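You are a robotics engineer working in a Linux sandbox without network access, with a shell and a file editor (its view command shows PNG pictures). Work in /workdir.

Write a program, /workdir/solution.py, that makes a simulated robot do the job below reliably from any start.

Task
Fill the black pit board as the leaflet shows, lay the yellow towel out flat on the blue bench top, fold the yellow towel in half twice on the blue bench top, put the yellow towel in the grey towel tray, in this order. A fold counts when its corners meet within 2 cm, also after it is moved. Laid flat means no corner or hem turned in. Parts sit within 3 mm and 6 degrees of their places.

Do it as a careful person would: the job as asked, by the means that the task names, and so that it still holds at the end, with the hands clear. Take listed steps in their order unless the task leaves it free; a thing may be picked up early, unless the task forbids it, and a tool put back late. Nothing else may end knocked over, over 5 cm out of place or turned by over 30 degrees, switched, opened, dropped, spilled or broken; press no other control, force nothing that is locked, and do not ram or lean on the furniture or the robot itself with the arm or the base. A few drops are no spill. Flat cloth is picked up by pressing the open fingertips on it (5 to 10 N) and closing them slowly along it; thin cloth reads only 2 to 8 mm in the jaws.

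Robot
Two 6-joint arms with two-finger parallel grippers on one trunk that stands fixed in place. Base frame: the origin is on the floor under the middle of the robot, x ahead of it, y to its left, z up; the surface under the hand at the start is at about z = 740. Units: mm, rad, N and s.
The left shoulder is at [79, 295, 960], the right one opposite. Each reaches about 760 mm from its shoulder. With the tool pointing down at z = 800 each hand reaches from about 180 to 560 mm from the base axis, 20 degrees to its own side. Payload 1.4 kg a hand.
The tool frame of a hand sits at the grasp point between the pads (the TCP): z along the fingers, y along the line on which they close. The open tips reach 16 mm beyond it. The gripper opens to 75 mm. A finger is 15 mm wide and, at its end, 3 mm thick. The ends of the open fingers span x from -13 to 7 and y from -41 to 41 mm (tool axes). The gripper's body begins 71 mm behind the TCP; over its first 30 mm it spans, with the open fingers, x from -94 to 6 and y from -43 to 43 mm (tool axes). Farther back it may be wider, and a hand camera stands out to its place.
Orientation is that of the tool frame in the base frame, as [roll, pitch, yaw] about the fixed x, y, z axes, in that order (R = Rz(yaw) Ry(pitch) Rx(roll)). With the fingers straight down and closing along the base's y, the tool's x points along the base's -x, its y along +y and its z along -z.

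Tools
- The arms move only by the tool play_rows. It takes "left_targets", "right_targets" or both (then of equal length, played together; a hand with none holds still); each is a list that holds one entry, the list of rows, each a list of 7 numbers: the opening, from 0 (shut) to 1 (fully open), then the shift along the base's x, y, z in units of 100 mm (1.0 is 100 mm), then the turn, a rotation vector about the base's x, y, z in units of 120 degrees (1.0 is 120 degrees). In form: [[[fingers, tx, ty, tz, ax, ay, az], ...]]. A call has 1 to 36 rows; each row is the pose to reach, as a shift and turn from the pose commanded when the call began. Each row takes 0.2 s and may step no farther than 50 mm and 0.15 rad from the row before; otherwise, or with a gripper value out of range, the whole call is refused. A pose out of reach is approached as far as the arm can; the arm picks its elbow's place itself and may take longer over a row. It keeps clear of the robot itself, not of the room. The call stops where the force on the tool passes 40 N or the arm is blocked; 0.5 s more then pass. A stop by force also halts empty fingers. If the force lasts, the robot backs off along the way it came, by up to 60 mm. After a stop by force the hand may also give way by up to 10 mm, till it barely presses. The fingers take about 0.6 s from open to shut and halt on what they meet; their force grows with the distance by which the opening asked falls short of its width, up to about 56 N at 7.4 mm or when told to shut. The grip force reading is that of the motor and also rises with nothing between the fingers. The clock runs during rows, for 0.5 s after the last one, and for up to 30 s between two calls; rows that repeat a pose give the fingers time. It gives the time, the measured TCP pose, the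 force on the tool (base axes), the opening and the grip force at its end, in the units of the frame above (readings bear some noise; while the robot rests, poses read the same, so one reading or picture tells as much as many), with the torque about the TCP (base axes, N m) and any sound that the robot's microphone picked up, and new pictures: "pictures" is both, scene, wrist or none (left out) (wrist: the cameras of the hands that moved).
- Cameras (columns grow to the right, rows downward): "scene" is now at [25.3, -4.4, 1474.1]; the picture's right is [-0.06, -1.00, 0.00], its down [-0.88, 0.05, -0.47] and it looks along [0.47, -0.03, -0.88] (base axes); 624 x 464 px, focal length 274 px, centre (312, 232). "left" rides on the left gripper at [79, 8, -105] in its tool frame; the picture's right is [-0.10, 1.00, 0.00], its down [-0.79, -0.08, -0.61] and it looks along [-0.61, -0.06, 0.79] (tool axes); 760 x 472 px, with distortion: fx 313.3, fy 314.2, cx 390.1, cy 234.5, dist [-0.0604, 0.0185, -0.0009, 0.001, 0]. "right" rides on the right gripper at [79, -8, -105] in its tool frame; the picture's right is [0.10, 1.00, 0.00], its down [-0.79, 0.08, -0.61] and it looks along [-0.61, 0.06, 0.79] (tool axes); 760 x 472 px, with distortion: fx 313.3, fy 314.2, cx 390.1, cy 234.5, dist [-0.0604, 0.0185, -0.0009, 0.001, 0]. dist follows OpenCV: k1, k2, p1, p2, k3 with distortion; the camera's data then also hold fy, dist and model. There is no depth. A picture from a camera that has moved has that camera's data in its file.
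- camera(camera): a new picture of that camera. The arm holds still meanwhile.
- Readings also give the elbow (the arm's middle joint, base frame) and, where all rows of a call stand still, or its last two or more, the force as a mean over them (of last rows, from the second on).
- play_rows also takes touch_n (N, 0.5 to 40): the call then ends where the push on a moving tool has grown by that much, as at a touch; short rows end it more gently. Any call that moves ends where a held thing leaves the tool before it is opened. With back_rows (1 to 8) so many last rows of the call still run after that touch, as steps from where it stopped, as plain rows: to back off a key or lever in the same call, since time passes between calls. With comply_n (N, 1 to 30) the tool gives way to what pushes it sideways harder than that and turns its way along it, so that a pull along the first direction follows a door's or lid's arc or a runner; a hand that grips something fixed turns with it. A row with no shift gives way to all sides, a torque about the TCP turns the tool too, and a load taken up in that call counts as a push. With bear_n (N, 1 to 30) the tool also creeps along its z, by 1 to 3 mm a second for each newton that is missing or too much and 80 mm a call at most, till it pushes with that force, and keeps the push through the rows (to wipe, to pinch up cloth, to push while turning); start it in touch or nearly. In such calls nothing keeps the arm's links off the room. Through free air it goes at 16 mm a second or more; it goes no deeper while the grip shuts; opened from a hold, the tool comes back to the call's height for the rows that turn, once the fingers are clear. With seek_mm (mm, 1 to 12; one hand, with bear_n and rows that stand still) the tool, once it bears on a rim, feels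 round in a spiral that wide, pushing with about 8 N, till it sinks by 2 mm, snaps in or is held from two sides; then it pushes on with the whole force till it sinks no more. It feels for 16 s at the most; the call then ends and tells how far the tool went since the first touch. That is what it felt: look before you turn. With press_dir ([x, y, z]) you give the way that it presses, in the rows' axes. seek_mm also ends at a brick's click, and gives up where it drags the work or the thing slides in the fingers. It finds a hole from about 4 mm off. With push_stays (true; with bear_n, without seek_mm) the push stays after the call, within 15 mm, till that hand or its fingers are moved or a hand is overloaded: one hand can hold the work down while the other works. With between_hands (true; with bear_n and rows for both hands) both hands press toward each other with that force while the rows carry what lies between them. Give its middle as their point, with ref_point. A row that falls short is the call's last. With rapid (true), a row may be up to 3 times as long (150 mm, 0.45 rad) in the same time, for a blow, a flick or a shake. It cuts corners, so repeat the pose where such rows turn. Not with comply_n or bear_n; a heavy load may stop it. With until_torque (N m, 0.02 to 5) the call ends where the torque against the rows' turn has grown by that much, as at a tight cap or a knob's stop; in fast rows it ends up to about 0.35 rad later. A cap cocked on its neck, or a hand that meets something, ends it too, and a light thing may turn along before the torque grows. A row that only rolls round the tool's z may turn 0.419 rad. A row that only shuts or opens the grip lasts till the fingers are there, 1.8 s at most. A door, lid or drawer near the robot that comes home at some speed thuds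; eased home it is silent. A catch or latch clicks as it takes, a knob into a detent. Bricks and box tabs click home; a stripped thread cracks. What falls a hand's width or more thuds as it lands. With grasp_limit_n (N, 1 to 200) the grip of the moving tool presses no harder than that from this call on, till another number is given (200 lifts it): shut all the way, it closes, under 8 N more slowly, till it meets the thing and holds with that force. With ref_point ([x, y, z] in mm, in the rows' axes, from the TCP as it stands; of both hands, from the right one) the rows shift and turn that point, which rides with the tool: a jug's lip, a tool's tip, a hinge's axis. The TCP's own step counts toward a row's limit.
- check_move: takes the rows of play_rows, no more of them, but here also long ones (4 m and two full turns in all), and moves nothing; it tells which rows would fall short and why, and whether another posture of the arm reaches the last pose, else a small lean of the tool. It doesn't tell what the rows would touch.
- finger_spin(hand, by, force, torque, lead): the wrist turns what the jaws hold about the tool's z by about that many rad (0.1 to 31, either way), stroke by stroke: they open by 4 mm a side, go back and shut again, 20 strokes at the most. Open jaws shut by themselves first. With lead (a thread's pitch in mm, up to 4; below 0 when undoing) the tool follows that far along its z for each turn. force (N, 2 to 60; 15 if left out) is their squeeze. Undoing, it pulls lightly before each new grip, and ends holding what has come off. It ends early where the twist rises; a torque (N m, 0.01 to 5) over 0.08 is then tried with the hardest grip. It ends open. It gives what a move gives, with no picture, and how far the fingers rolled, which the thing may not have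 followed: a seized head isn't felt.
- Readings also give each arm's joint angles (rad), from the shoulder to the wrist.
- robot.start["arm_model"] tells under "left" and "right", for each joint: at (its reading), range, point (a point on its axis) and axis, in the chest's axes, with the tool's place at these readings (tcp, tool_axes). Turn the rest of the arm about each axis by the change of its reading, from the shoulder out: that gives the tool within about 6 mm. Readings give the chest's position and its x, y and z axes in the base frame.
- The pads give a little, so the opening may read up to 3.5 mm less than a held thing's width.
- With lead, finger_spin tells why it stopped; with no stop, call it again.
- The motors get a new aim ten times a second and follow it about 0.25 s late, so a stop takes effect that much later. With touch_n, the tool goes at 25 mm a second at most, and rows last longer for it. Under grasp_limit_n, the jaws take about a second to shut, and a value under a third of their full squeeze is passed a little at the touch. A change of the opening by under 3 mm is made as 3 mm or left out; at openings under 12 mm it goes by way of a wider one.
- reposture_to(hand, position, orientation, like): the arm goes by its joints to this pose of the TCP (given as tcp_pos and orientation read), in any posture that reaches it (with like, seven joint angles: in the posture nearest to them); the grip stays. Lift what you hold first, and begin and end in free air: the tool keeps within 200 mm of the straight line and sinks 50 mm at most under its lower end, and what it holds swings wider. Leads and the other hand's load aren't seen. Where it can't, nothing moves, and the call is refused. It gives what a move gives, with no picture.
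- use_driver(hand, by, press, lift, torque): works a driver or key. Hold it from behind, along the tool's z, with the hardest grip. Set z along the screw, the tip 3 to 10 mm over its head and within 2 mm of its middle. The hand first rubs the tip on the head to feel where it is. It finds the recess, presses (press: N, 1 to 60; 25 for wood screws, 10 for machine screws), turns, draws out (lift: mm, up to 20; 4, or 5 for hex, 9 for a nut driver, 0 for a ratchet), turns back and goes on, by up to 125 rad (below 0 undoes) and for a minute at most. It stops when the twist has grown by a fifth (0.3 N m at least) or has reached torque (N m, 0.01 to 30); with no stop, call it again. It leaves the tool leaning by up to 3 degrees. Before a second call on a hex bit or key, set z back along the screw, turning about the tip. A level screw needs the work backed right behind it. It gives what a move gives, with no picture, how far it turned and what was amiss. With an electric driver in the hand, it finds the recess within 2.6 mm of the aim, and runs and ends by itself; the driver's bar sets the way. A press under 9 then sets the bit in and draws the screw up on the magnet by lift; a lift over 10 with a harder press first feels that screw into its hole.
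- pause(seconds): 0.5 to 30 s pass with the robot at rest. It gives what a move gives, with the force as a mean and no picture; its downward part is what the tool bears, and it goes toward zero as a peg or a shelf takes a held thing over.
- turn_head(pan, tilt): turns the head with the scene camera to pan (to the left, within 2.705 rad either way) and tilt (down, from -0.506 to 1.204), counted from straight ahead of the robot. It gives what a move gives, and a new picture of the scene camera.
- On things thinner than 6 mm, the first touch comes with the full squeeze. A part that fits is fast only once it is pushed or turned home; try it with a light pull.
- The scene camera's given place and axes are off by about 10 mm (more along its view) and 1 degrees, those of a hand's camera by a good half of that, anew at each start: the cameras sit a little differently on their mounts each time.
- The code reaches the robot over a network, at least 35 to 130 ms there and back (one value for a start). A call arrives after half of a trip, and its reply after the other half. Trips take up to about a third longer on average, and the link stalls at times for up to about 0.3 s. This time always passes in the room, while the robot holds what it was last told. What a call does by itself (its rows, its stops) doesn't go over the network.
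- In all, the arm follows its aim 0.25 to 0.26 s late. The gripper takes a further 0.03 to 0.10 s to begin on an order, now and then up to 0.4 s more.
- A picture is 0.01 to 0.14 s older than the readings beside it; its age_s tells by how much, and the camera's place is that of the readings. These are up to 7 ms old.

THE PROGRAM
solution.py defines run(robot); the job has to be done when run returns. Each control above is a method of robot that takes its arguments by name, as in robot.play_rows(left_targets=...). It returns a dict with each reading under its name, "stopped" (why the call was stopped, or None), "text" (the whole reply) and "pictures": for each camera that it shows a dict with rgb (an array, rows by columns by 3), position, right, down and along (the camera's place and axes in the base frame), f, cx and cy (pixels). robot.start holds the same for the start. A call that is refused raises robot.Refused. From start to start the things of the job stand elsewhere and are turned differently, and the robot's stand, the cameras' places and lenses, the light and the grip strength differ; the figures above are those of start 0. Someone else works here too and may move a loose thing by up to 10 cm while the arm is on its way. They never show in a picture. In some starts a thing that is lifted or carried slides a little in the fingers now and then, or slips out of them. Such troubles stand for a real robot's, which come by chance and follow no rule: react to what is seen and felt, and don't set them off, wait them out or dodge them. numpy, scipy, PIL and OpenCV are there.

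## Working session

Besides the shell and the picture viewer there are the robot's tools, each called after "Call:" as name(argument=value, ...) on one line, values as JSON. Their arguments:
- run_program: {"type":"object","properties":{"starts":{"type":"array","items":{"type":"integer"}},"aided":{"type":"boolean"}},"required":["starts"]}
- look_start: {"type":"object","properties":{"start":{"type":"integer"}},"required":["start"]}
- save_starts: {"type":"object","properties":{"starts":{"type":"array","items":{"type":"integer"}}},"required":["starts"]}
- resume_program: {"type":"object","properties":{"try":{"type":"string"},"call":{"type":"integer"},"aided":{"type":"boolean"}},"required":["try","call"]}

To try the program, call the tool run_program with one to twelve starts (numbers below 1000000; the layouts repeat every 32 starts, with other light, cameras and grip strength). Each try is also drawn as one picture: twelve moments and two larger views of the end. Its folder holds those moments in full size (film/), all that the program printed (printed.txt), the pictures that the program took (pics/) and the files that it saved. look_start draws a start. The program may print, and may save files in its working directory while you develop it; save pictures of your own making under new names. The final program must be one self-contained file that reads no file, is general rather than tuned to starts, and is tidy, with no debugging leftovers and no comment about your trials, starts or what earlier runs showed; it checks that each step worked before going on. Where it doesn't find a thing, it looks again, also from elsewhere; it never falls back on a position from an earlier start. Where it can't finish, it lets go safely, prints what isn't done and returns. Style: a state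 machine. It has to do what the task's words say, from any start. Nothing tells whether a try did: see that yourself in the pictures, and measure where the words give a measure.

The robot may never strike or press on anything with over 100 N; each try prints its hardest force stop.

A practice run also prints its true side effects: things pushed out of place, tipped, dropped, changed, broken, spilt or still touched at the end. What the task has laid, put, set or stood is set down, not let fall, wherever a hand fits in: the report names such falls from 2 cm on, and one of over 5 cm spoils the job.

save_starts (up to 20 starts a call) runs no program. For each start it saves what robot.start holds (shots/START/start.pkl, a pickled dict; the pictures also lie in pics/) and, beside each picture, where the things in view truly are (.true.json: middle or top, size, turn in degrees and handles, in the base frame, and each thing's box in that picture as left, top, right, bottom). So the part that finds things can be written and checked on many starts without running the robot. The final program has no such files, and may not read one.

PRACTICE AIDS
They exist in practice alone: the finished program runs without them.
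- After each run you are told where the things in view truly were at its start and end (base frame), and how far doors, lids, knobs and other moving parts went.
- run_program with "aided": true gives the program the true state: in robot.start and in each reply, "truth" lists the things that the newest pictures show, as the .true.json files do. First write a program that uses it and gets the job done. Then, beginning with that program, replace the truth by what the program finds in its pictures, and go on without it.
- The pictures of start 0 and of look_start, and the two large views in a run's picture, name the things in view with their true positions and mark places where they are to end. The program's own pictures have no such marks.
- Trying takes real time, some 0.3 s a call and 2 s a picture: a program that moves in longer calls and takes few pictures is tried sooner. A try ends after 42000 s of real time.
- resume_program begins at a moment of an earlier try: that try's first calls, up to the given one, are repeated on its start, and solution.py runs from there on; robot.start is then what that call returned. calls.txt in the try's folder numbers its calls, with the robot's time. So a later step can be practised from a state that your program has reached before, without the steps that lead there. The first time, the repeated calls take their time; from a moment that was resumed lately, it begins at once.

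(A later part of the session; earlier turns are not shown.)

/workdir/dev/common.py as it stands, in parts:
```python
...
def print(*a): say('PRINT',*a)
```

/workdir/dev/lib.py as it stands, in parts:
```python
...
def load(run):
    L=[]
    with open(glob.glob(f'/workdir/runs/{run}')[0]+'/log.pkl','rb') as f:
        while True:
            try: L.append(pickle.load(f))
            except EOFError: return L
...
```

```bash
cd /workdir; cat src/90_job.py; for f in dev/build.sh dev/hook.py dev/common.py dev/ex9.py dev/ex7.py dev/show.sh dev/pics.py dev/sub.py dev/lib.py; do echo "### $f"; cat $f; done
```

```text
# ---------------------------------------------------------------- the job as a state machine

SETBACKS_ALLOWED = 12


class Job:
    """Each state does one step, checks it and gives the state that follows."""

    def __init__(self, robot):
        self.rig, self.scene = Rig(robot), Scene()
        self.mover = Mover(self.rig, self.scene)
        self.handler = Handler(self.mover)
        self.arms = self.rig.arms
        self.stage = self.get_ready
        self.setbacks = 0

    def run(self):
        state = self.stage
        while state:
            try:
                state = state()
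            except Trouble as trouble:
                print(f"Setback: {trouble}.")
                self.setbacks += 1
                state = self.recover if self.setbacks <= SETBACKS_ALLOWED else self.give_up

    def must_find(self, view, thing, near=None, least=0.5):
        fit = self.scene.find(view, thing, near, least=least)
        if not fit:
            raise Trouble(f"the {thing.name} is not to be seen")
        return fit.T

    def survey(self):
        """Look at all things from the head."""
        self.mover.park()
        scene, view = self.scene, self.rig.head_view()
        if scene.board.T is None:
            scene.board.T = self.must_find(view, scene.board)
        else:
            seen = scene.find(view, scene.board, scene.board.spot()[0], least=0.5)
            if seen and norm(seen.T[:2, 3] - scene.board.T[:2, 3]) > 10:
                scene.board.T = seen.T
        scene.find_leaflet(view)
        scene.find_heap(view)
        scene.tray.T = self.must_find(view, scene.tray, least=0.3)
        scene.glimpse(view, [part for part in scene.parts if part.seat is None])

    def align_head(self):
        """Correct the head camera's pose by the bench top and the robot's deck."""
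        self.rig.head_error = np.eye(4)
        view = self.rig.head_view()
        self.rig.head_error = inv(view.T) @ self.scene.find_bench(view)

    def get_ready(self):
        self.mover.park()
        self.rig.call("turn_head", pan=0.04 * self.setbacks * (-1) ** self.setbacks, tilt=1.05)
        for arm in self.arms.values():
            find_mount(self.rig, arm)
        self.scene.board.T = None
        self.align_head()
        self.survey()
        return self.calibrate_arms

    def calibrate_arms(self):
        for hand in ("right", "left"):
            arm = self.arms[hand]
            calibrate(arm, board_sightings(self.mover, arm), self.scene.board)
            self.mover.travel(arm, parked(hand), rest=0)
        self.stage = self.fill_board
        return self.stage

    def fill_board(self):
        loose = [part for part in self.scene.parts if part.seat is None]
        if not loose:
            return self.check_board
        self.handler.seat(self.handler.fetch(loose[0]))
        return self.fill_board

    def check_board(self):
        for part in self.handler.astray(self.scene.seated()):
            part.seat = part.T = None
        if len(self.scene.seated()) < len(self.scene.parts):
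            raise Trouble("a part is not in its place")
        return None

    def recover(self):
        """Put down what the hands hold, look at everything anew and take up the stage again."""
        self.free_hands()
        if self.stage != self.get_ready:
            self.survey()
        return self.stage

    def free_hands(self):
        for arm in self.arms.values():
            if arm.held and arm.width < arm.held.width - 5:
                arm.held = None
        holding = [arm for arm in self.arms.values() if arm.held]
        if len(holding) == 2:
            self.rig.grip({holding[0]: holding[0].held.width + 2 * PLAY}, grasp_limit_n=200)
            holding.pop(0).held = None
        for arm in holding:
            self.handler.put_aside(arm)
        self.rig.grip({arm: 50 for arm in self.arms.values()}, grasp_limit_n=200)

    def give_up(self):
        return None


def run(robot):
    Job(robot).run()
### dev/build.sh
#!/bin/bash
# build.sh [dev files...] : concatenates src (+ dev additions) into solution.py
cd /workdir
python - "$@" <<'P'
import glob,sys
parts=[open(f).read().strip('\n') for f in sorted(glob.glob('src/[0-9]*.py'))+sys.argv[1:]]
open('solution.py','w').write('\n\n\n'.join(parts)+'\n')
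compile(open('solution.py').read(),'solution.py','exec')
P
### dev/hook.py
import pickle, time, traceback, os
np.set_printoptions(precision=1, suppress=True, linewidth=200)
_t0=time.time();_LOG=[];_NOW=[0.0];_TRUTH={};_LAST=[None]
def say(*a):
    with open('log.txt','a') as f: f.write(' '.join(map(str,('%4.0f %5.1f #%d'%(time.time()-_t0,_NOW[0],len(_LOG)),*a)))+'\n')
_call=Rig.call
def _logged(self,control,**k):
    r=_call(self,control,**k);_NOW[0]=r.get('time',_NOW[0])
    for t in r.get('truth',[]): _TRUTH.setdefault(t['name'],[]).append(t)
    _LOG.append(1);_LAST[0]=r
    with open('log.pkl','ab') as f: pickle.dump((control,k,r,{h:dict(T=a.T,aim=a.aim,mount=a.mount,width=a.width,hold=a.hold) for h,a in self.arms.items()}),f)
    if r.get('stopped'): say('  stop:',r['stopped'])
    if 'leant' in r.get('text',''): say('  LEANT:',[l for l in r['text'].split('\n') if 'leant' in l])
    return r
Rig.call=_logged
### dev/common.py
START=int(os.getcwd().split('start')[-1].split('_')[0])
NAMES={'socket':'wheel nut socket'}
def truth_of(name,near):
    c=[t for k,v in _TRUTH.items() if k.endswith(name) for t in v[-6:] if 'centre' in t][::-1]
    return min(c,key=lambda t:round(norm(np.array(t['centre'][:2])-near[:2])/20),default=None)
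def traced(cls,name,after=None):
    f=getattr(cls,name)
    def g(self,*a,**k):
        t=time.process_time()
        try: r=f(self,*a,**k)
        except Trouble as e: say(name,'TROUBLE',e);raise
        m=after(self,r,*a,**k) if after else ''
        if m is not None: say(name,m)
        return r
    g.__name__=name;setattr(cls,name,g)
def hold_text(arm):
    if arm.held is None: return 'empty'
    return '%s w%.1f hold %s tilt %.1f'%(arm.hand[0],arm.width,arm.hold[:3,3].round(1),np.degrees(np.arctan2(arm.hold[0,2],-arm.hold[2,2])))
def on_board(part):
    b=_TRUTH['black pit board'][-1];B=pose(at_height(b['centre'],BENCH),rz(rad(b['yaw'])));t=truth_of(part.name,apply(B,part.seat[:3,3]))
    return (apply(inv(B),t['centre'])-part.seat[:3,3]).round(1),t['tilt'],b['centre'],b['yaw']
def seat_note(H,r,arm):
    p=H.scene.seated()[-1];v=H.rig.hand_view(arm);f=H.mover.refit_board(v,reach=0)
    if f: H.scene.board.T=f.T
    H.scene.things()
    return p.name,on_board(p) if _TRUTH else '',f and round(f.share,2),[(q.name[:3],None if s is None else round(s,2)) for q in H.scene.seated() for s in [H.at_home(v,q)]]
traced(Handler,'inspect',lambda H,r,p,a:(p.name,p.middle().round(),_TRUTH and truth_of(p.name,p.middle())['centre']))
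traced(Handler,'confirm',lambda H,r,p,a:None if r else 'FAILED')
traced(Handler,'bring_nearer');traced(Handler,'put_aside')
traced(Handler,'pick',lambda H,r,a,p,s:hold_text(a))
traced(Handler,'hand_over',lambda H,r,g,t,l:hold_text(t))
traced(Handler,'sight_seat',lambda H,r,a:(r,hold_text(a),apply(inv(H.scene.board.T),a.held.T[:3,3]).round(1)))
traced(Handler,'lower',lambda H,r,a,g:(round(r,1),a.force))
traced(Handler,'seat',seat_note);traced(Mover,'find_board',lambda M,r,a:M.scene.board.spot())
_cal=calibrate
def calibrate(a,s,b):
    m=_cal(a,s,b);say('calib',a.hand,norm(m.reshape(-1,6),axis=1),a.shift,b.spot()[0],[p.name for p in _J[0].scene.parts if p.T is None])
_J=[];_ji=Job.__init__
def _init(s,r): _ji(s,r);_J.append(s)
Job.__init__=_init
traced(Handler,'astray',lambda H,r,p:[q.name for q in r]);traced(Handler,'at_home',lambda H,r,v,p:None if r is None or r>.6 else (p.name,round(r,2)));traced(Job,'recover');traced(Job,'get_ready');traced(Job,'fill_board',lambda J,r:None)
def print(*a): say('PRINT',*a)
### dev/ex9.py
def run(robot):
  try:
    J=Job(robot);keep={0:range(8),1:range(5,8),2:range(0,5)}[START//32%3];all_parts=J.scene.parts
    def fill(self):
        loose=[p for k,p in enumerate(all_parts) if p.seat is None and k in keep]
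        if not loose: self.handler.astray(self.scene.seated());return None
        self.handler.seat(self.handler.fetch(loose[0]));return self.fill_board
    Job.fill_board=fill
    global SETBACKS_ALLOWED;SETBACKS_ALLOWED=3
    J.run()
  except Exception: say(traceback.format_exc())
### dev/ex7.py
START=int(os.getcwd().split('start')[-1].split('_')[0])
def towel(mover,label,hands=()):
    rig=mover.rig;rig.head_view()
    t=_TRUTH['yellow towel'][-1];c=np.array(t['own_corners'])+mover.shift
    say(label,'open',t['lies_open'],'top',t['top_z'],c.round().astype(int).tolist(),'sides',norm(c-np.roll(c,1,0),axis=1).round())
    for a in hands: rig.hand_view(a)
    return c
def tip(p,heading,lean,z=0):
    return shifted(tool(at_height(p,BENCH+z),heading,rad(lean))@pose([-6.5*np.clip(lean/15,-.85,1),0,-16.2]),0)
def state(arms): return [(a.hand[0],round(float(apply(a.T,[6.5,0,16.2])[2]-BENCH),1),a.width,a.force.tolist()) for a in arms]

def pinch(mover,goals,opening,force=5,rows=2):
    rig=mover.rig
    for a,T in goals.items():
        a.opening=opening
        try: mover.travel(a,shifted(T,UP*45),margin=15,but=(mover.scene.heap,),rest=0)
        except Trouble as e: say('no way',strain(a,T));rig.straight({a:shifted(T,UP*45)})
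    rig.settle({a:shifted(T,UP*20) for a,T in goals.items()},tries=1)
    rig.settle({a:shifted(T,UP*12) for a,T in goals.items()},tries=1)
    rig.send({a:[a.aim]*5 for a in goals},bear_n=force,press_dir=[0,0,-1])
    rig.grip({a:0 for a in goals},rows,bear_n=force,press_dir=[0,0,-1]);say('  shut',state(goals),[(apply(inv(T)@a.T,[0,0,16])-[0,0,16]).round(1) for a,T in goals.items()])
    rig.play({a:[shifted(a.true(a.aim),UP*35)] for a in goals},0.4)
    for a in goals: a.aim=a.read
def release(mover,arms,opening=30):
    rig=mover.rig
    rig.grip({a:opening for a in arms},2)
    rig.straight({a:shifted(a.true(a.aim),UP*60) for a in arms},0.5)
def along(rig,paths,speed,**k):
    P={}
    for a,path in paths.items():
        pts=[a.true(a.aim)]+path;P[a]=[T for A,B in zip(pts,pts[1:]) for T in line(A,B,4)]
    s=rig.play(P,speed,**k);say('  moved',state(paths))
def rolled(T,n,deg):
    p=apply(T,[0,0,14]);return pose(p)@pose(R=rotm(np.cross(UP,n)*rad(deg)))@pose(-p)@T
def run(robot):
  try:
    mover=setup(robot);S=mover.scene;rig=mover.rig;L,R=mover.arms['left'],mover.arms['right']
    mover.shift=(S.board.spot()[0]-truth_of('pit board',S.board.spot()[0])['centre'])*[1,1,0]
    V=START//32;yc,x0,half=45,325,130
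    R.opening=0;mover.travel(R,tip([345,0],rad(90),10,60));along(rig,{R:[tip([345,0],rad(90),10,3),tip([330,-200],rad(90),10,3),tip([330,-200],rad(90),10,80)]},.6)
    for p in S.parts[5:]: p.T=None
    c=towel(mover,'start')
    def inward(k): return unit((unit(c[(k+1)%4]-c[k])+unit(c[k-1]-c[k]))*[1,1,0])
    u=unit((c[2]-c[1])*[1,1,0]);pinch(mover,{L:tip(c[1]+u*14,bearing(u),30)},40)
    along(rig,{L:[tip([400,20],rad(-20),30,50),tip([275,110],rad(-25),30,110)]},0.5)
    c=towel(mover,'dragged');S.heap=None
    w=inward(2);pinch(mover,{R:tip(c[2]+w*22,rad(45),25)},40)
    def pair(x,z,half=half): return {L:tip([x,yc+half],rad(-25),33,z),R:tip([x,yc-half],rad(25),33,z)}
    def go(keys,speed,**k): along(rig,{a:[pair(*key)[a] for key in keys] for a in (L,R)},speed,**k)
    def lay():
        go([(x0+60,200,half-15),(x0-35,300,half)],0.7,rest=2);towel(mover,'hanging')
        go([(x0-20,262),(x0+50,190),(x0+160,90),(x0+245,28),(x0+272,12)],0.55,trust=.7)
        release(mover,[L,R],40);mover.park();return towel(mover,'flat')
    c=lay()
    if V%2==0 or _TRUTH['yellow towel'][-1]['lies_open']<.97:
        pinch(mover,{L:tip(c[1]+inward(1)*22,rad(-10),28),R:tip(c[2]+inward(2)*22,rad(10),28)},40);half=norm(c[1]-c[2])/2-15;c=lay()
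    a,b=(c[1]+c[0])/2,(c[2]+c[3])/2;u=unit((b-a)*[1,1,0]);hd=bearing(u);inset=[25,25,45,45,25,25,25,25][V];op=[40,40,40,40,28,28,55,55][V];roll=35*(V%2)
    G={L:tip(a+u*inset,hd,28),R:tip(b-u*inset,hd+math.pi,30)}
    pinch(mover,G,op);n=np.cross(u,UP)
    def both(keys,speed,**k): along(rig,{q:[rolled(shifted(T,n*x+UP*z),n,r) for x,z,r in keys] for q,T in G.items()},speed,**k)
    both([(0,90,0),(-25,160,0)],0.5,rest=1);towel(mover,'ridge')
    both([(-5,132,0),(35,98,roll/3),(90,48,roll*.7),(135,20,roll),(150,14,roll)],0.4,trust=.7);towel(mover,'over',[L])
    release(mover,[L,R],22);mover.park();c=towel(mover,'once');say('MISS1 along',(c[1]-c[0])@-n,(c[2]-c[3])@-n,'across',(c[1]-c[0])@u,(c[2]-c[3])@u)
    m=c.mean(0)+n*[70,70,70,70,70,70,55,85][V];u=unit((c[2]+c[3]-c[0]-c[1])*[1,1,0]);hd=bearing(np.cross(UP,u));n1=n
    G={R:tip(m,hd,[15,15,0,0,15,15,15,15][V])};pinch(mover,G,[50,50,50,50,70,70,50,50][V],6);n=u
    both([(0,90,0),(-60,175,0)],0.5,rest=1);towel(mover,'ridge2',[R])
    both([(-50,140,0),(-5,103,roll/3),(50,55,roll*.7),(95,27,roll),(115,20,roll)],0.4,trust=.7);towel(mover,'over2',[R])
    release(mover,[R],28);mover.park();c=towel(mover,'twice');say('MISS2',cdist(c[:,:2],c[:,:2]).max(),((c-c.mean(0))@np.array([n,n1]).T).round().tolist())
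    mover.look_at(L,c.mean(0),(220,280))
    mover.step_aside(L);o=c.mean(0);d=unit(n+n1)
    spot,hd,back=[(o+n*112+n1*70,hd,n),(o+d*32,bearing(-d),-d),(o+n*70+n1*70,hd,n),(o+n*112+n1*70,hd,n)][V%4]
    T=tip(spot,hd,15);pinch(mover,{R:T},[60,60,70,75][V%4],8)
    tc=S.tray.spot()[0];reach=[105,160,50,105][V%4];end=tc+back*[40,65,0,40][V%4]
    def at(s,z): return tip(end+back*s,hd,28,z)
    along(rig,{R:[shifted(T,UP*(reach+40)),at(-reach-15,reach+70)]},.5,rest=1);towel(mover,'carried',[R])
    along(rig,{R:[at(-reach-15,reach+15),at(-reach*.7,reach*.7),at(-reach*.25,reach*.3+10),at(0,24)]},.4,trust=.7)
    release(mover,[R],45);mover.park();c=towel(mover,'tray');say('MISS3',cdist(c[:,:2],c[:,:2]).max(),((c-c.mean(0))@np.array([n,n1]).T).round().tolist())
    mover.look_at(R,tc,(260,320))
  except Exception: say(traceback.format_exc())
### dev/show.sh
#!/bin/bash
# show.sh RUN [exclude-regex] [width]
sed -E 's/np\.float64\(([^)]*)\)/\1/g; s/array\(//g; s/\]\)/]/g; s/ +/ /g; s/ wheel nut//g; s/\.0([], ])/\1/g' /workdir/runs/$1/log.txt | grep -vE "${2:-^$}" | cut -c1-${3:-170}
### dev/pics.py
"""pics.py cols run:call ... : the pictures of those (1-based) log entries; run:a-b for a range"""
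exec(open('/workdir/dev/lib.py').read())
ims=[];cols=int(sys.argv[1]);C={}
for a in sys.argv[2:]:
    run,n=a.split(':');L=C.setdefault(run,None) or load(run);C[run]=L;lo,hi=(n.split('-')*2)[:2] if '-' in n else (n,n)
    for k in range(int(lo),int(hi)+1):
        for name,p in L[k-1][2].get('pictures',{}).items():
            im=p['rgb'][...,::-1];im=(im if name=='scene' else im[::-1,::-1]).copy();cv2.putText(im,f'{run[-3:]} #{k} {name}',(4,22),0,.8,(0,255,255),2);ims.append(im)
W=1600//cols;sheet(ims,'/workdir/tmp/a.png',cols,W,int(W*.62));print(len(ims))
### dev/sub.py
def sub(f,a,b):
    f='/workdir/'+f;s=open(f).read();assert s.count(a)==1,(f,s.count(a),a);open(f,'w').write(s.replace(a,b))
def span(f,a,b,new):
    """replace from the start of a up to the start of b"""
    f='/workdir/'+f;s=open(f).read();assert s.count(a)==1,(f,s.count(a),a);i=s.index(a);j=s.index(b,i+1) if b else len(s);open(f,'w').write(s[:i]+new+s[j:])
### dev/lib.py
import glob, pickle, json, time, os, sys
for _f in sorted(glob.glob('/workdir/src/[0-9]*.py')):
    exec(compile(open(_f).read(), _f, 'exec'))
np.set_printoptions(precision=2, suppress=True, linewidth=170)
def given(pic): return pose(pic['position'], Rotation.from_matrix(np.array([pic['right'],pic['down'],pic['along']]).T).as_matrix())
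def read_pose(d,h): return pose(d[h+'_tcp_pos'],Rotation.from_euler('xyz',d[h+'_orientation']).as_matrix())
def draw(view, fits, scale=2, crop=True):
    im=cv2.resize(view.rgb[...,::-1].astype(np.uint8),None,fx=scale,fy=scale,interpolation=cv2.INTER_CUBIC); allp=[]
    for f in fits:
        for v,o,uv,cl in f.edges:
            if v is not view: continue
            pr=v.project(apply(f.T,o.points)); ok=(abs(((pr-uv)*o.normal).sum(1))<1.2)&(cl>0); allp.append(pr)
            for p,k in zip(pr,ok): cv2.circle(im,tuple(np.round(((p+.5)*scale-.5)*4).astype(int).tolist()),4,(0,255,0) if k else (255,0,255),-1,cv2.LINE_AA,2)
    if crop and allp and len(np.vstack(allp)):
        a=np.vstack(allp);lo=np.maximum((a.min(0)-15)*scale,0).astype(int);hi=((a.max(0)+15)*scale).astype(int);im=im[lo[1]:hi[1],lo[0]:hi[0]]
    return im[::-1,::-1].copy() if view.size[0]==760 else im
def sheet(ims,out,cols,w,h):
    rows=-(-len(ims)//cols);M=np.zeros((rows*h,cols*w,3),np.uint8)
    for k,i in enumerate(ims):
        s=min(w/i.shape[1],h/i.shape[0]);i=cv2.resize(i,(max(1,int(i.shape[1]*s)),max(1,int(i.shape[0]*s))),interpolation=cv2.INTER_AREA if s<1 else cv2.INTER_CUBIC)
        M[k//cols*h:k//cols*h+i.shape[0],k%cols*w:k%cols*w+i.shape[1]]=i
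    cv2.imwrite(out,M)
def hull_dist(view,solid_pts,T,uv_flat):
    l=apply(inv(view.T)@T,solid_pts);f=l[:,:2]/l[:,2:]*view.focal[0]
    r=cv2.convexHull(f.astype(np.float32),returnPoints=False).ravel();a=f[r];n=unit(np.roll(a,-1,0)-a)[:,::-1]*[1,-1]
    return (uv_flat@n.T-(a*n).sum(1)).max(1)
def flat_of(view,uv):
    l=view.rays(uv)@view.T[:3,:3];return l[:,:2]/l[:,2:]*view.focal[0]
def finger_solids(w): return [Solid(p.points+[0,s*w/2,0],BLACK) for s in (1,-1) for p in FINGERS[s]]+PALM
def mount_of(h,pics):
    """camera pose in the tool frame from pictures of equal opening"""
    V=[View(p,CAMERA_MOUNT[h]) for p,w in pics];S=finger_solids(pics[0][1])
    G=[pose(-CAMERA_MOUNT[h][:3,2]*d) for d in range(-30,36,5)]
    T0=max((slide(v,S,G,50,behind=ANY_BACKDROP)[0] for v in V[:3]),key=lambda a:a[0])[1]
    f=Fit(V,S,pose(T0[:3,3]),[8,8,10,.3,.3,.3],prior=np.eye(4),reaches=(12,8,5,3,2),behind=ANY_BACKDROP)
    return inv(f.T)@CAMERA_MOUNT[h],f
def load(run):
    L=[]
    with open(glob.glob(f'/workdir/runs/{run}')[0]+'/log.pkl','rb') as f:
        while True:
            try: L.append(pickle.load(f))
            except EOFError: return L
def track(run,h,lo,hi):
    """integrated command vs reading"""
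    L=load(run);s=int(run.split('start')[1])%32;C=None
    for n,(c,k,r,st) in enumerate(L,1):
        if h+'_tcp_pos' not in r: continue
        rd=read_pose(r,h)
        if C is None: C=read_pose(pickle.load(open(f'/workdir/shots/{s}/start.pkl','rb')),h)
        rows=k.get(h+'_targets',[[]])[0];step=np.zeros(3)
        if rows: w=np.array(rows[-1]);step=w[1:4]*100;C=pose(C[:3,3]+step,rotm(w[4:]*rad(120))@C[:3,:3])
        if r.get('stopped'): C=rd
        if lo<=n<=hi: print(n,c[:4],len(rows),'t%.1f'%r['time'],'step',step.round(1),'read',rd[:3,3].round(1),'lag',(rd[:3,3]-C[:3,3]).round(1),'F',r[h+'_ft_force'],'w',r[h+'_gripper_width'],'STOP' if r.get('stopped') else '')
```

```bash
cd /workdir; ls runs | tr '\n' ' '; cat dev/story.py; cat dev/fake.py | head -60; cat tmp/place.py; cat tmp/hem.py
```

```text
002_start1 004_start1 005_start17 005_start2 005_start26 006_start0 007_start0 007_start1 007_start10 007_start13 007_start17 007_start20 007_start26 007_start29 007_start30 007_start6 007_start7 007_start9 008_start1 008_start2 008_start30 009_start1 009_start2 010_start1 010_start10 010_start33 010_start43 011_start1 011_start129 011_start161 011_start193 011_start225 011_start33 011_start65 011_start97 012_start10 013_start36 013_start43 013_start59 013_start69 013_start74 014_start100 014_start101 014_start106 014_start107 014_start112 014_start123 015_start132 015_start139 015_start153 015_start170 015_start186 015_start209 015_start219 """story.py run lo hi [cols] : montage of a run's pictures (head pictures cropped round the towel)"""
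import sys,glob,cv2,numpy as np,os
run,lo,hi=sys.argv[1],int(sys.argv[2]),int(sys.argv[3]);cols=int(sys.argv[4]) if len(sys.argv)>4 else 5;kind=sys.argv[5] if len(sys.argv)>5 else ''
W,H=1750//cols,int(1750//cols*.68);ims=[]
for f in sorted(glob.glob(f'/workdir/runs/{run}/pics/*{kind}.png')):
    n=int(os.path.basename(f).split('_')[0])
    if not lo<=n<=hi: continue
    im=cv2.imread(f)
    im=im[110:340,145:483] if 'scene' in f else im[::-1,::-1][40:,62:-62]
    im=cv2.resize(im,(W,H),interpolation=cv2.INTER_CUBIC if 'scene' in f else cv2.INTER_AREA).copy();cv2.putText(im,os.path.basename(f)[:-4],(2,14),0,.5,(0,255,255),1);ims.append(im)
M=np.zeros((-(-len(ims)//cols)*H,cols*W,3),np.uint8)
for k,i in enumerate(ims): M[k//cols*H:k//cols*H+H,k%cols*W:k%cols*W+W]=i
cv2.imwrite('/workdir/tmp/a.png',M);print(len(ims))
"""offline planning world from the truth of a layout"""
import re
exec(open('/workdir/dev/lib.py').read())
def layout(s):
    T={}
    for f in sorted(glob.glob(f'/workdir/shots/{s}/pics/*.true.json')):
        for t in json.load(open(f))['things']: T[(t['name'],tuple(np.round(np.array(t.get('centre',[0]))/30)))]=t
    for run in glob.glob(f'/workdir/runs/007_start{s}'):
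        for c,k,r,st in load(os.path.basename(run)):
            for t in r.get('truth',[]): T[(t['name'],tuple(np.round(np.array(t.get('centre',[0]))/30)))]=t
    return list(T.values())
class FakeRobot:
    Refused=ValueError
    def __init__(s,n): s.start=pickle.load(open(f'/workdir/shots/{n}/start.pkl','rb'))
def put(arm,T): arm.read=arm.aim=arm.reading_at(T);arm.angles=angles_for(arm.hand,arm.read)
def world(n):
    rig=Rig(FakeRobot(n));S=Scene();M=Mover(rig,S);names={'socket':'wheel nut socket','valve tool':'green valve tool','paint marker':'orange paint marker','pressure tester':'tyre pressure tester'}
    L=layout(n);S.bench.T=pose([570,[t for t in L if "board" in t["name"]][0]["centre"][1]-260,740]);S.truth={t['name']:t for t in L}
    for t in L:
        nm=t['name']
        if nm=='blue bench top': S.bench.T=pose(t['top'])
        if nm=='black pit board': S.board.T=S.board.at(t['centre'],rad(t['yaw']))
        if nm=='grey towel tray': S.tray.T=S.tray.at(t['centre'],rad(t['yaw']))
        if nm=='leaflet': S.leaflet.T=S.leaflet.at(t['centre'],rad(t['yaw']+90))
        if nm=='yellow towel':
            c=np.array(t['corners']+t['own_corners']);m=at_height(c.mean(0),740);foot=(c-m)*[1,1,0]
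            S.heap=Thing('towel',[Solid(np.vstack([foot,.5*foot+[0,0,65]]))]);S.heap.T=pose(m)
        for p in S.parts:
            if names.get(p.name,p.name)==nm and p.T is None and not any(q.T is not None and norm(q.middle()-t['centre'])<20 for q in S.parts):
                p.T=p.at(t['centre'],rad(t['yaw']+(90 if isinstance(p,Pen) else 0)));break
    if S.leaflet.T is None:
        far=apply(S.board.T,[[i*118,j*74,0] for i in(-1,1) for j in(-1,1)])[:,0].max();S.leaflet.T=S.leaflet.at([far+130,S.board.T[1,3]],0)
    for h,a in rig.arms.items(): put(a,aside(h))
    return M
exec(open('dev/lib.py').read())
ims=[];ALL={}
for s in range(32):
    T={}
    for c in ('left','right','scene'):
        for t in json.load(open(f'shots/{s}/pics/000_{c}.true.json'))['things']: T[t['name']]=t
    ALL[s]=T
    im=np.full((900,1400,3),255,np.uint8);P=lambda p:np.round(np.c_[750-np.array(p)[...,1].ravel(),1000-np.array(p)[...,0].ravel()]).astype(np.int32)
    def rect(im,c,sz,yaw,col,th=-1):
        q=P(np.array(c[:2])+np.array([[i*sz[0]/2,j*sz[1]/2] for i,j in((-1,-1),(1,-1),(1,1),(-1,1))])@rz(rad(yaw))[:2,:2].T)
        cv2.fillPoly(im,[q],col) if th<0 else cv2.polylines(im,[q],True,col,th)
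    free=np.zeros((900,1400),np.uint8);t=T.setdefault('blue bench top',dict(top=[570,0,740],size=[700,1300],yaw=0));rect(im,t['top'],t['size'],t['yaw'],(240,215,190));rect(free,t['top'],t['size'],t['yaw'],1)
    free[1000-175:]=0
    for n in('black pit board','grey towel tray','leaflet'):
        if n not in T: print('no',n,s);continue
        t=T[n];rect(im,t['centre'],t['size'],t['yaw'],{'b':(0,0,0),'g':(130,130,130),'l':(200,200,200)}[n[0]]);rect(free,t['centre'],t['size'],t['yaw'],0)
    t=T['yellow towel'];cv2.fillPoly(im,[P(t['corners'])],(0,220,230))
    for k,c in enumerate(t['own_corners']): cv2.putText(im,str(k),tuple((P(c)[0]+[-12,12]).tolist()),0,1.3,(0,0,200),4)
    # largest square with all corners within reach
    f4=cv2.resize(free,None,fx=.25,fy=.25,interpolation=cv2.INTER_NEAREST).astype(np.float32);best=None
    X,Y=1000-4*np.arange(225)[:,None]+0*np.arange(350),750-4*np.arange(350)[None]+0*np.arange(225)[:,None]
    for size in range(360,200,-10):
      for yaw in (0,10,-10,20,-20,30,-30,40,-40):
        k=np.zeros((141,141),np.float32);q=np.array([[i*size/8,j*size/8] for i,j in((-1,-1),(1,-1),(1,1),(-1,1))])@rz(rad(yaw))[:2,:2].T
        cv2.fillPoly(k,[np.round(70-q[:,::-1]).astype(np.int32)],1)
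        ok=cv2.filter2D(1-f4,-1,k,borderType=cv2.BORDER_REPLICATE)<.5
        far=np.max([np.minimum(np.hypot(X+a-60,Y+b-300),np.hypot(X+a-60,Y+b+300)) for a,b in q*4*280/size],0)
        ok&=(far<620)&(abs(Y)<330)
        if ok.any():
            c=np.where(ok,abs(Y)+X*.5+abs(yaw),1e9);i=np.unravel_index(c.argmin(),c.shape)
            if best is None or c[i]<best[0]: best=(c[i],size,yaw,X[i],Y[i])
      if best: break
    print(s,best and best[1:],'front',T['blue bench top']['top'][0]-350,end=' | ' if s%2==0 else '\n')
    if best: rect(im,best[3:],(290,290),best[2],(0,0,255),4)
    for y in(300,-300): cv2.circle(im,tuple(P([60,y])[0].tolist()),600,(0,160,0),3)
    cv2.line(im,(0,835),(1400,835),(0,0,0),3);cv2.putText(im,str(s),(1200,100),0,3,(0,0,0),6);ims.append(im[100:])
pickle.dump(ALL,open('tmp/all.pkl','wb'))
sheet(ims,'tmp/a.png',5,350,200)
exec(open('/workdir/dev/lib.py').read())
H=pickle.load(open('tmp/heaps.pkl','rb'));ims=[];done=set();bad=[]
for n,(p,t,pk,T) in sorted(H.items(),key=lambda a:a[0]%32):
    v=View(p,T);c=np.array(t['own_corners']);P=Patch.seen(v,(180,-600),(900,500));m=np.array(t['centre'])
    hs=P.hems();e=[norm(P.rim[k][:2]-c[j][:2]) for k,j in zip(hs[0][1:],(1,2))] if hs else [99,99]
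    if max(e)>14: bad.append((n,pk))
    if n%32 in done and max(e)<14: continue
    done.add(n%32);pl=Plan(v,m[:2]-[170,150],m[:2]+[190,150],744,1.0);im=np.ascontiguousarray(pl.of(v.rgb)[::-1,::-1,::-1].astype(np.uint8));X=lambda q:(int(m[1]+150-q[1]),int(m[0]+190-q[0]))
    for k in P.tips(): cv2.circle(im,X(P.rim[k]),3,(255,0,255),-1)
    for q in c[1:3]: cv2.circle(im,X(q),8,(0,255,0),1)
    if hs: cv2.line(im,X(P.rim[hs[0][1]]),X(P.rim[hs[0][2]]),(0,0,255),1)
    cv2.putText(im,'%d%s %s'%(n%32,'' if pk else '*',' '.join('%.1f'%h[0] for h in hs[:2])),(4,20),0,.7,(255,255,255),2);ims.append(im)
print(bad);sheet(ims[:36],'tmp/a.png',9,200,240)
```

View /workdir/start0/pics/000_scene.png

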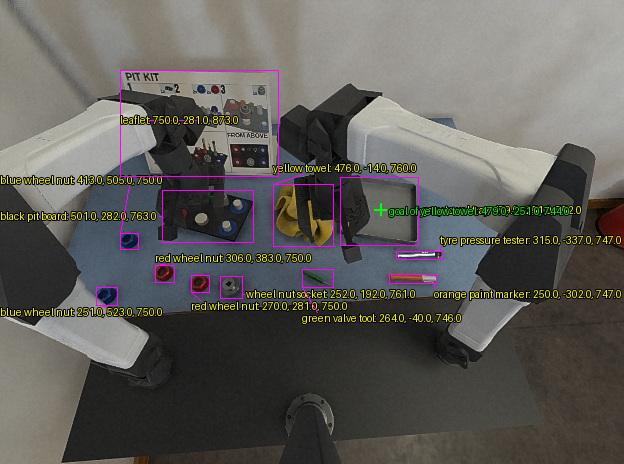

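```bash
cd /workdir; python tmp/place.py; cp tmp/a.png tmp/places.png; python - <<'E'
import pickle,numpy as np
A=pickle.load(open('/workdir/tmp/all.pkl','rb'))
for s,T in A.items():
    b,t,w=T.get('black pit board'),T.get('grey towel tray'),T['yellow towel']
    f=lambda t:t and (round(t['centre'][0]),round(t['centre'][1]),round(t['yaw']))
    print(s,'B',f(b),'T',f(t),'c1',np.round(w['own_corners'][1][:2]).astype(int),'c2',np.round(w['own_corners'][2][:2]).astype(int))
E
```

```text
0 (270, 0, np.int64(356), np.int64(22)) front 220 | no leaflet 1
1 (340, 0, np.int64(388), np.int64(42)) front 220
no leaflet 2
2 (290, -30, np.int64(408), np.int64(-166)) front 198.0 | no leaflet 3
3 (320, 0, np.int64(368), np.int64(62)) front 198.0
no leaflet 4
4 (360, -10, np.int64(468), np.int64(-42)) front 248.0 | no leaflet 5
5 (340, 0, np.int64(476), np.int64(-38)) front 298.0
no leaflet 6
6 (360, 0, np.int64(400), np.int64(22)) front 220 | 7 (260, 0, np.int64(336), np.int64(2)) front 198.0
no leaflet 8
8 (340, 0, np.int64(376), np.int64(-50)) front 198.0 | no grey towel tray 9
no leaflet 9
9 (360, 0, np.int64(440), np.int64(2)) front 248.0
no leaflet 10
10 (360, 0, np.int64(400), np.int64(-46)) front 220 | 11 (360, 0, np.int64(356), np.int64(-38)) front 148.0
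no leaflet 12
12 (300, 0, np.int64(412), np.int64(10)) front 248.0 | no grey towel tray 13
no leaflet 13
13 (360, 0, np.int64(440), np.int64(-198)) front 248.0
no leaflet 14
14 (300, 0, np.int64(412), np.int64(-58)) front 248.0 | no leaflet 15
15 (360, 0, np.int64(388), np.int64(-54)) front 198.0
no leaflet 16
16 (330, 0, np.int64(472), np.int64(-110)) front 298.0 | no leaflet 17
17 (290, 10, np.int64(376), np.int64(326)) front 198.0
no leaflet 18
18 (360, 0, np.int64(440), np.int64(-70)) front 248.0 | 19 (330, 0, np.int64(340), np.int64(22)) front 148.0
no grey towel tray 20
no leaflet 20
20 (360, 0, np.int64(488), np.int64(2)) front 298.0 | no leaflet 21
21 (320, 0, np.int64(368), np.int64(6)) front 198.0
no leaflet 22
22 (270, -10, np.int64(364), np.int64(26)) front 198.0 | 23 (350, -20, np.int64(432), np.int64(34)) front 198.0
no leaflet 24
24 (360, 0, np.int64(440), np.int64(174)) front 248.0 | no leaflet 25
25 (260, 0, np.int64(304), np.int64(22)) front 148.0
no leaflet 26
26 (340, -10, np.int64(500), np.int64(326)) front 220 | no leaflet 27
27 (360, 0, np.int64(440), np.int64(202)) front 248.0
no leaflet 28
28 (360, 0, np.int64(388), np.int64(-170)) front 198.0 | no grey towel tray 29
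no leaflet 29
29 (360, 0, np.int64(388), np.int64(-174)) front 198.0
no leaflet 30
30 (350, 0, np.int64(396), np.int64(118)) front 220 | no leaflet 31
31 (340, 0, np.int64(428), np.int64(-102)) front 248.0
0 B (501, 282, -110) T (479, -251, -103) c1 [364 -53] c2 [ 583 -130]
1 B (580, 337, -154) T (567, -243, -89) c1 [474 -20] c2 [ 722 -113]
2 B (487, 112, -71) T (550, -452, -114) c1 [ 437 -165] c2 [ 667 -301]
3 B (537, 357, -106) T (554, -218, -59) c1 [395  43] c2 [625 -65]
4 B (594, 250, -104) T (545, -379, -108) c1 [ 419 -198] c2 [ 670 -127]
5 B (623, 263, 102) T (558, -325, -87) c1 [ 428 -172] c2 [ 689 -209]
6 B (555, 352, 78) T (523, -279, -85) c1 [439 -37] c2 [683 -40]
7 B (494, 255, 70) T (501, -254, -59) c1 [404 -18] c2 [659 -41]
8 B (454, 257, -113) T (555, -339, -71) c1 [362 -72] c2 [ 611 -159]
9 B (546, 397, -122) T None c1 [464 -46] c2 [ 722 -124]
10 B (480, 262, -83) T (533, -473, -93) c1 [ 383 -203] c2 [ 630 -193]
11 B (463, 277, -78) T (545, -379, -73) c1 [290 -35] c2 [552 -22]
12 B (579, 301, 98) T (581, -256, -72) c1 [401 -36] c2 [650 -95]
13 B (525, 69, 173) T None c1 [ 434 -211] c2 [ 679 -283]
14 B (573, 216, 72) T (602, -335, -92) c1 [459 -62] c2 [ 679 -175]
15 B (528, 266, 68) T (545, -389, -72) c1 [ 375 -159] c2 [ 623 -245]
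16 B (572, 188, 142) T (629, -397, -72) c1 [ 479 -197] c2 [ 727 -152]
17 B (507, 109, 3) T (505, -389, -101) c1 [ 371 -188] c2 [ 610 -218]
18 B (587, 244, -78) T (571, -403, -110) c1 [ 479 -248] c2 [ 728 -190]
19 B (438, 321, 74) T (526, -254, -85) c1 [350 -62] c2 [602 -51]
20 B (556, 356, -162) T None c1 [430 -29] c2 [ 667 -123]
21 B (512, 301, 98) T (470, -273, -85) c1 [367 -41] c2 [ 598 -154]
22 B (486, 289, -72) T (471, -247, -97) c1 [399  10] c2 [643 -78]
23 B (526, 323, -119) T (592, -311, -120) c1 [379 -76] c2 [ 619 -179]
24 B (560, 485, 91) T (570, -149, -107) c1 [397 104] c2 [663  66]
25 B (470, 298, -78) T (518, -211, -83) c1 [344 -25] c2 [593 -41]
26 B (475, 30, -107) T (439, -480, -83) c1 [ 345 -263] c2 [ 600 -326]
27 B (562, 479, 2) T (584, -95, -86) c1 [376  94] c2 [610  39]
28 B (550, 136, -87) T (539, -477, -75) c1 [ 372 -209] c2 [ 620 -262]
29 B (489, 125, -24) T None c1 [ 397 -195] c2 [ 644 -238]
30 B (596, 419, -99) T (539, -184, -76) c1 [448  76] c2 [702 117]
31 B (561, 204, -70) T (550, -401, -95) c1 [ 450 -262] c2 [ 714 -215]
```

View /workdir/tmp/places.png

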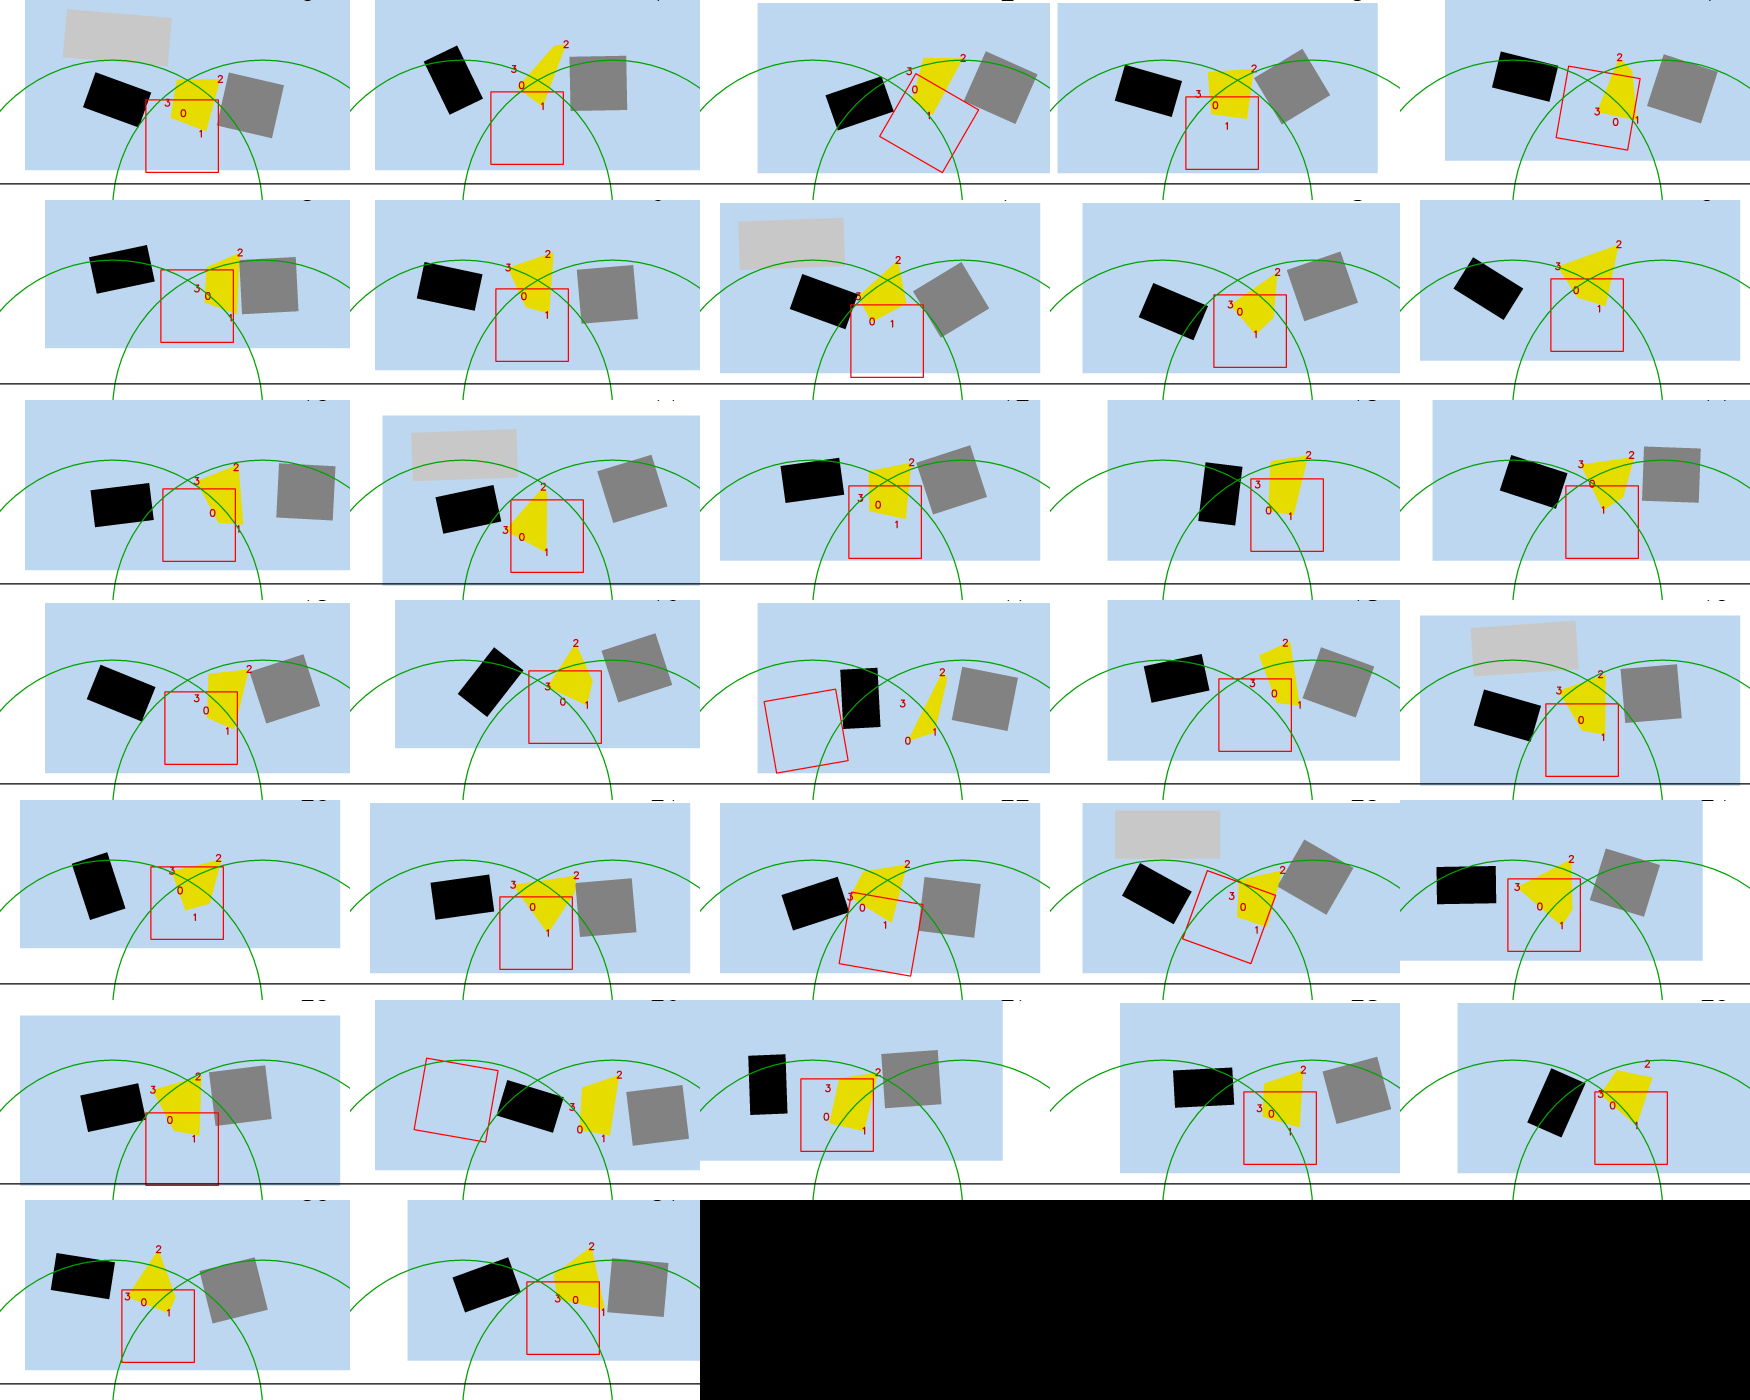

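```bash
cd /workdir; python dev/story.py 011_start1 0 200 6; for s in 1 33 65 97 129 161 193 225; do echo "== $s"; dev/show.sh 011_start$s 'moved|calib|shut' 200 | grep -E 'flat|MISS|once|twice|tray' | cut -c1-190; done
```

```text
29
== 1
 562 103.7 #56 flat open 1 top 752 [[384, 219, 745], [679, 182, 748], [644, -107, 750], [353, -75, 743]] sides [296. 297. 291. 293.]
 746 139.3 #70 flat open 0.43 top 780 [[309, 36, 764], [342, -173, 743], [618, -91, 755], [356, -193, 743]] sides [235. 213. 288. 281.]
 release(mover,[L,R],22);mover.park();c=towel(mover,'once');say('MISS1 along',(c[1]-c[0]@-n,(c[2]-c[3]@-n,'across',(c[1]-c[0]@u,(c[2]-c[3]@u)
== 33
 511 96.7 #56 flat open 1 top 749 [[381, 212, 744], [676, 191, 747], [656, -100, 749], [362, -85, 743]] sides [298. 296. 292. 294.]
 752 130.6 #72 once open 0.51 top 769 [[508, 197, 743], [519, 198, 751], [489, -98, 754], [477, -93, 744]] sides [292. 14. 298. 16.]
 752 130.6 #72 MISS1 along 10.909702774002561 12.304597109082682 across -1.7257999255188372 4.194864715715403
1015 159 #88 twice open 0.27 top 778 [[490, 73, 744], [503, 71, 755], [509, 31, 743], [493, 64, 743]] sides [10. 17. 42. 37.]
1015 159 #88 MISS2 46.09772228646444 [[-12, 10], [-12, -3], [28, -12], [-4, 6]]
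1344 199.8 #105 tray open 0.24 top 799 [[637, -168, 754], [648, -163, 769], [614, -322, 747], [635, -179, 751]] sides [ 12. 19. 164. 145.]
1344 199.8 #105 MISS3 162.5945878558078 [[-40, -1], [-46, -11], [115, 12], [-29, 0]]
== 65
 537 104.4 #54 flat open 0.98 top 749 [[371, 201, 746], [666, 187, 746], [654, -103, 749], [360, -97, 743]] sides [298. 295. 290. 294.]
 731 143.8 #68 flat open 0.46 top 783 [[331, 237, 746], [612, 167, 745], [372, 216, 749], [438, 2, 743]] sides [258. 290. 245. 224.]
== 97
 535 98.2 #52 flat open 0.99 top 750 [[370, 180, 745], [667, 182, 747], [674, -107, 744], [383, -116, 743]] sides [296. 297. 289. 291.]
 791 135.3 #68 once open 0.52 top 760 [[499, 178, 743], [508, 180, 752], [509, -118, 749], [491, -117, 744]] sides [295. 13. 298. 19.]
 791 135.3 #68 MISS1 along 9.063081052338383 17.955321745537496 across -1.6913195554787936 1.6144413938661213
1067 164.4 #84 twice open 0.27 top 773 [[485, 58, 745], [492, 58, 757], [514, 4, 743], [489, 49, 743]] sides [10. 14. 60. 51.]
1067 164.4 #84 MISS2 61.29437168288782 [[-16, 9], [-16, 2], [38, -18], [-7, 6]]
1295 194.1 #101 tray open 0.28 top 777 [[626, -175, 751], [630, -171, 764], [662, -220, 747], [629, -179, 747]] sides [ 6. 14. 61. 53.]
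1295 194.1 #101 MISS3 58.52349955359813 [[-11, 10], [-15, 6], [33, -24], [-7, 7]]
== 129
 561 102.2 #54 flat open 0.99 top 757 [[395, 225, 750], [688, 187, 745], [652, -102, 751], [366, -69, 743]] sides [296. 295. 291. 288.]
 646 137.6 #68 flat open 0.99 top 757 [[395, 225, 750], [688, 187, 745], [652, -102, 751], [366, -69, 743]] sides [296. 295. 291. 288.]
 931 170.9 #84 once open 0.5 top 770 [[461, 218, 743], [531, 208, 743], [490, -86, 747], [436, -73, 743]] sides [292. 71. 297. 56.]
 931 170.9 #84 MISS1 along 70.6770032411259 55.10794702787933 across 2.182020360555744 6.936438161797908
1212 204.6 #100 twice open 0.25 top 792 [[451, 110, 743], [465, 106, 747], [482, 21, 743], [469, 53, 743]] sides [60. 15. 87. 35.]
1212 204.6 #100 MISS2 94.2443632266673 [[-35, 20], [-33, 5], [49, -21], [19, -4]]
1583 239.4 #117 tray open 0.27 top 776 [[653, -169, 747], [667, -179, 755], [650, -243, 747], [667, -202, 753]] sides [36. 19. 67. 45.]
1583 239.4 #117 MISS3 74.06078584514209 [[-28, 9], [-20, -6], [46, 4], [3, -8]]
== 161
 528 97.7 #54 flat open 0.99 top 755 [[377, 206, 745], [671, 183, 750], [649, -105, 749], [356, -89, 743]] sides [296. 295. 289. 293.]
 720 125.1 #70 once open 0.49 top 770 [[440, 199, 744], [510, 191, 745], [475, -103, 748], [414, -89, 743]] sides [289. 70. 296. 63.]
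 720 125.1 #70 MISS1 along 70.39882596813945 61.86454636579101 across 2.829364293903452 9.475120207939067
1002 152.4 #86 twice open 0.28 top 776 [[462, 79, 743], [478, 70, 754], [432, -22, 743], [459, 58, 743]] sides [ 21. 21. 103. 84.]
1002 152.4 #86 MISS2 105.3612832116238 [[-33, -2], [-26, -18], [71, 21], [-12, -0]]
1304 191 #103 tray open 0.37 top 796 [[640, -155, 747], [663, -169, 748], [451, -250, 771], [428, -253, 773]] sides [235. 27. 228. 23.]
1304 191 #103 MISS3 249.56161563830284 [[-61, -90], [-50, -114], [53, 91], [58, 114]]
== 193
 489 96.7 #52 flat open 0.86 top 776 [[396, 219, 747], [629, 194, 776], [575, -90, 751], [373, -78, 743]] sides [298. 236. 290. 203.]
 694 126.9 #66 flat open 0.86 top 773 [[382, 171, 747], [644, 193, 773], [610, -92, 750], [415, -125, 743]] sides [298. 264. 288. 198.]
 913 158.7 #82 once open 0.57 top 782 [[404, 161, 743], [495, 197, 747], [523, -92, 754], [424, -125, 744]] sides [287. 98. 290. 105.]
 913 158.7 #82 MISS1 along 90.93790316737447 98.94305482123004 across -36.15657295045018 -33.17034673685324
1181 188.5 #98 twice open 0.29 top 777 [[453, 52, 743], [479, 88, 743], [497, 13, 744], [433, 42, 743]] sides [22. 44. 77. 70.]
1181 188.5 #98 MISS2 77.12976079309465 [[-4, 13], [-38, -13], [38, -32], [4, 32]]
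1400 218.8 #115 tray open 0.26 top 795 [[611, -167, 747], [635, -133, 747], [648, -180, 748], [593, -182, 747]] sides [23. 42. 49. 55.]
1400 218.8 #115 MISS3 64.53681120105021 [[1, 11], [-31, -13], [17, -26], [14, 29]]
== 225
 436 89.4 #54 flat open 1 top 749 [[402, 228, 746], [694, 185, 744], [654, -106, 749], [363, -67, 743]] sides [298. 295. 294. 294.]
 719 123.2 #70 once open 0.5 top 765 [[481, 212, 743], [529, 192, 743], [472, -93, 743], [418, -67, 743]] sides [286. 52. 291. 60.]
 719 123.2 #70 MISS1 along 50.24174589180889 56.98957698472384 across 13.40772052747613 18.55230754117219
1051 159.6 #86 twice open 0.28 top 786 [[404, 152, 743], [459, 99, 747], [456, -11, 743], [388, 114, 743]] sides [ 41. 76. 110. 142.]
1051 159.6 #86 MISS2 171.09354166653983 [[-57, 31], [-17, -31], [91, -42], [-17, 42]]
1286 190.4 #103 tray open 0.25 top 806 [[587, -148, 747], [644, -155, 758], [666, -223, 747], [582, -169, 749]] sides [ 22. 58. 72. 100.]
1286 190.4 #103 MISS3 108.93117092916977 [[-18, 36], [-23, -22], [39, -52], [3, 38]]
```

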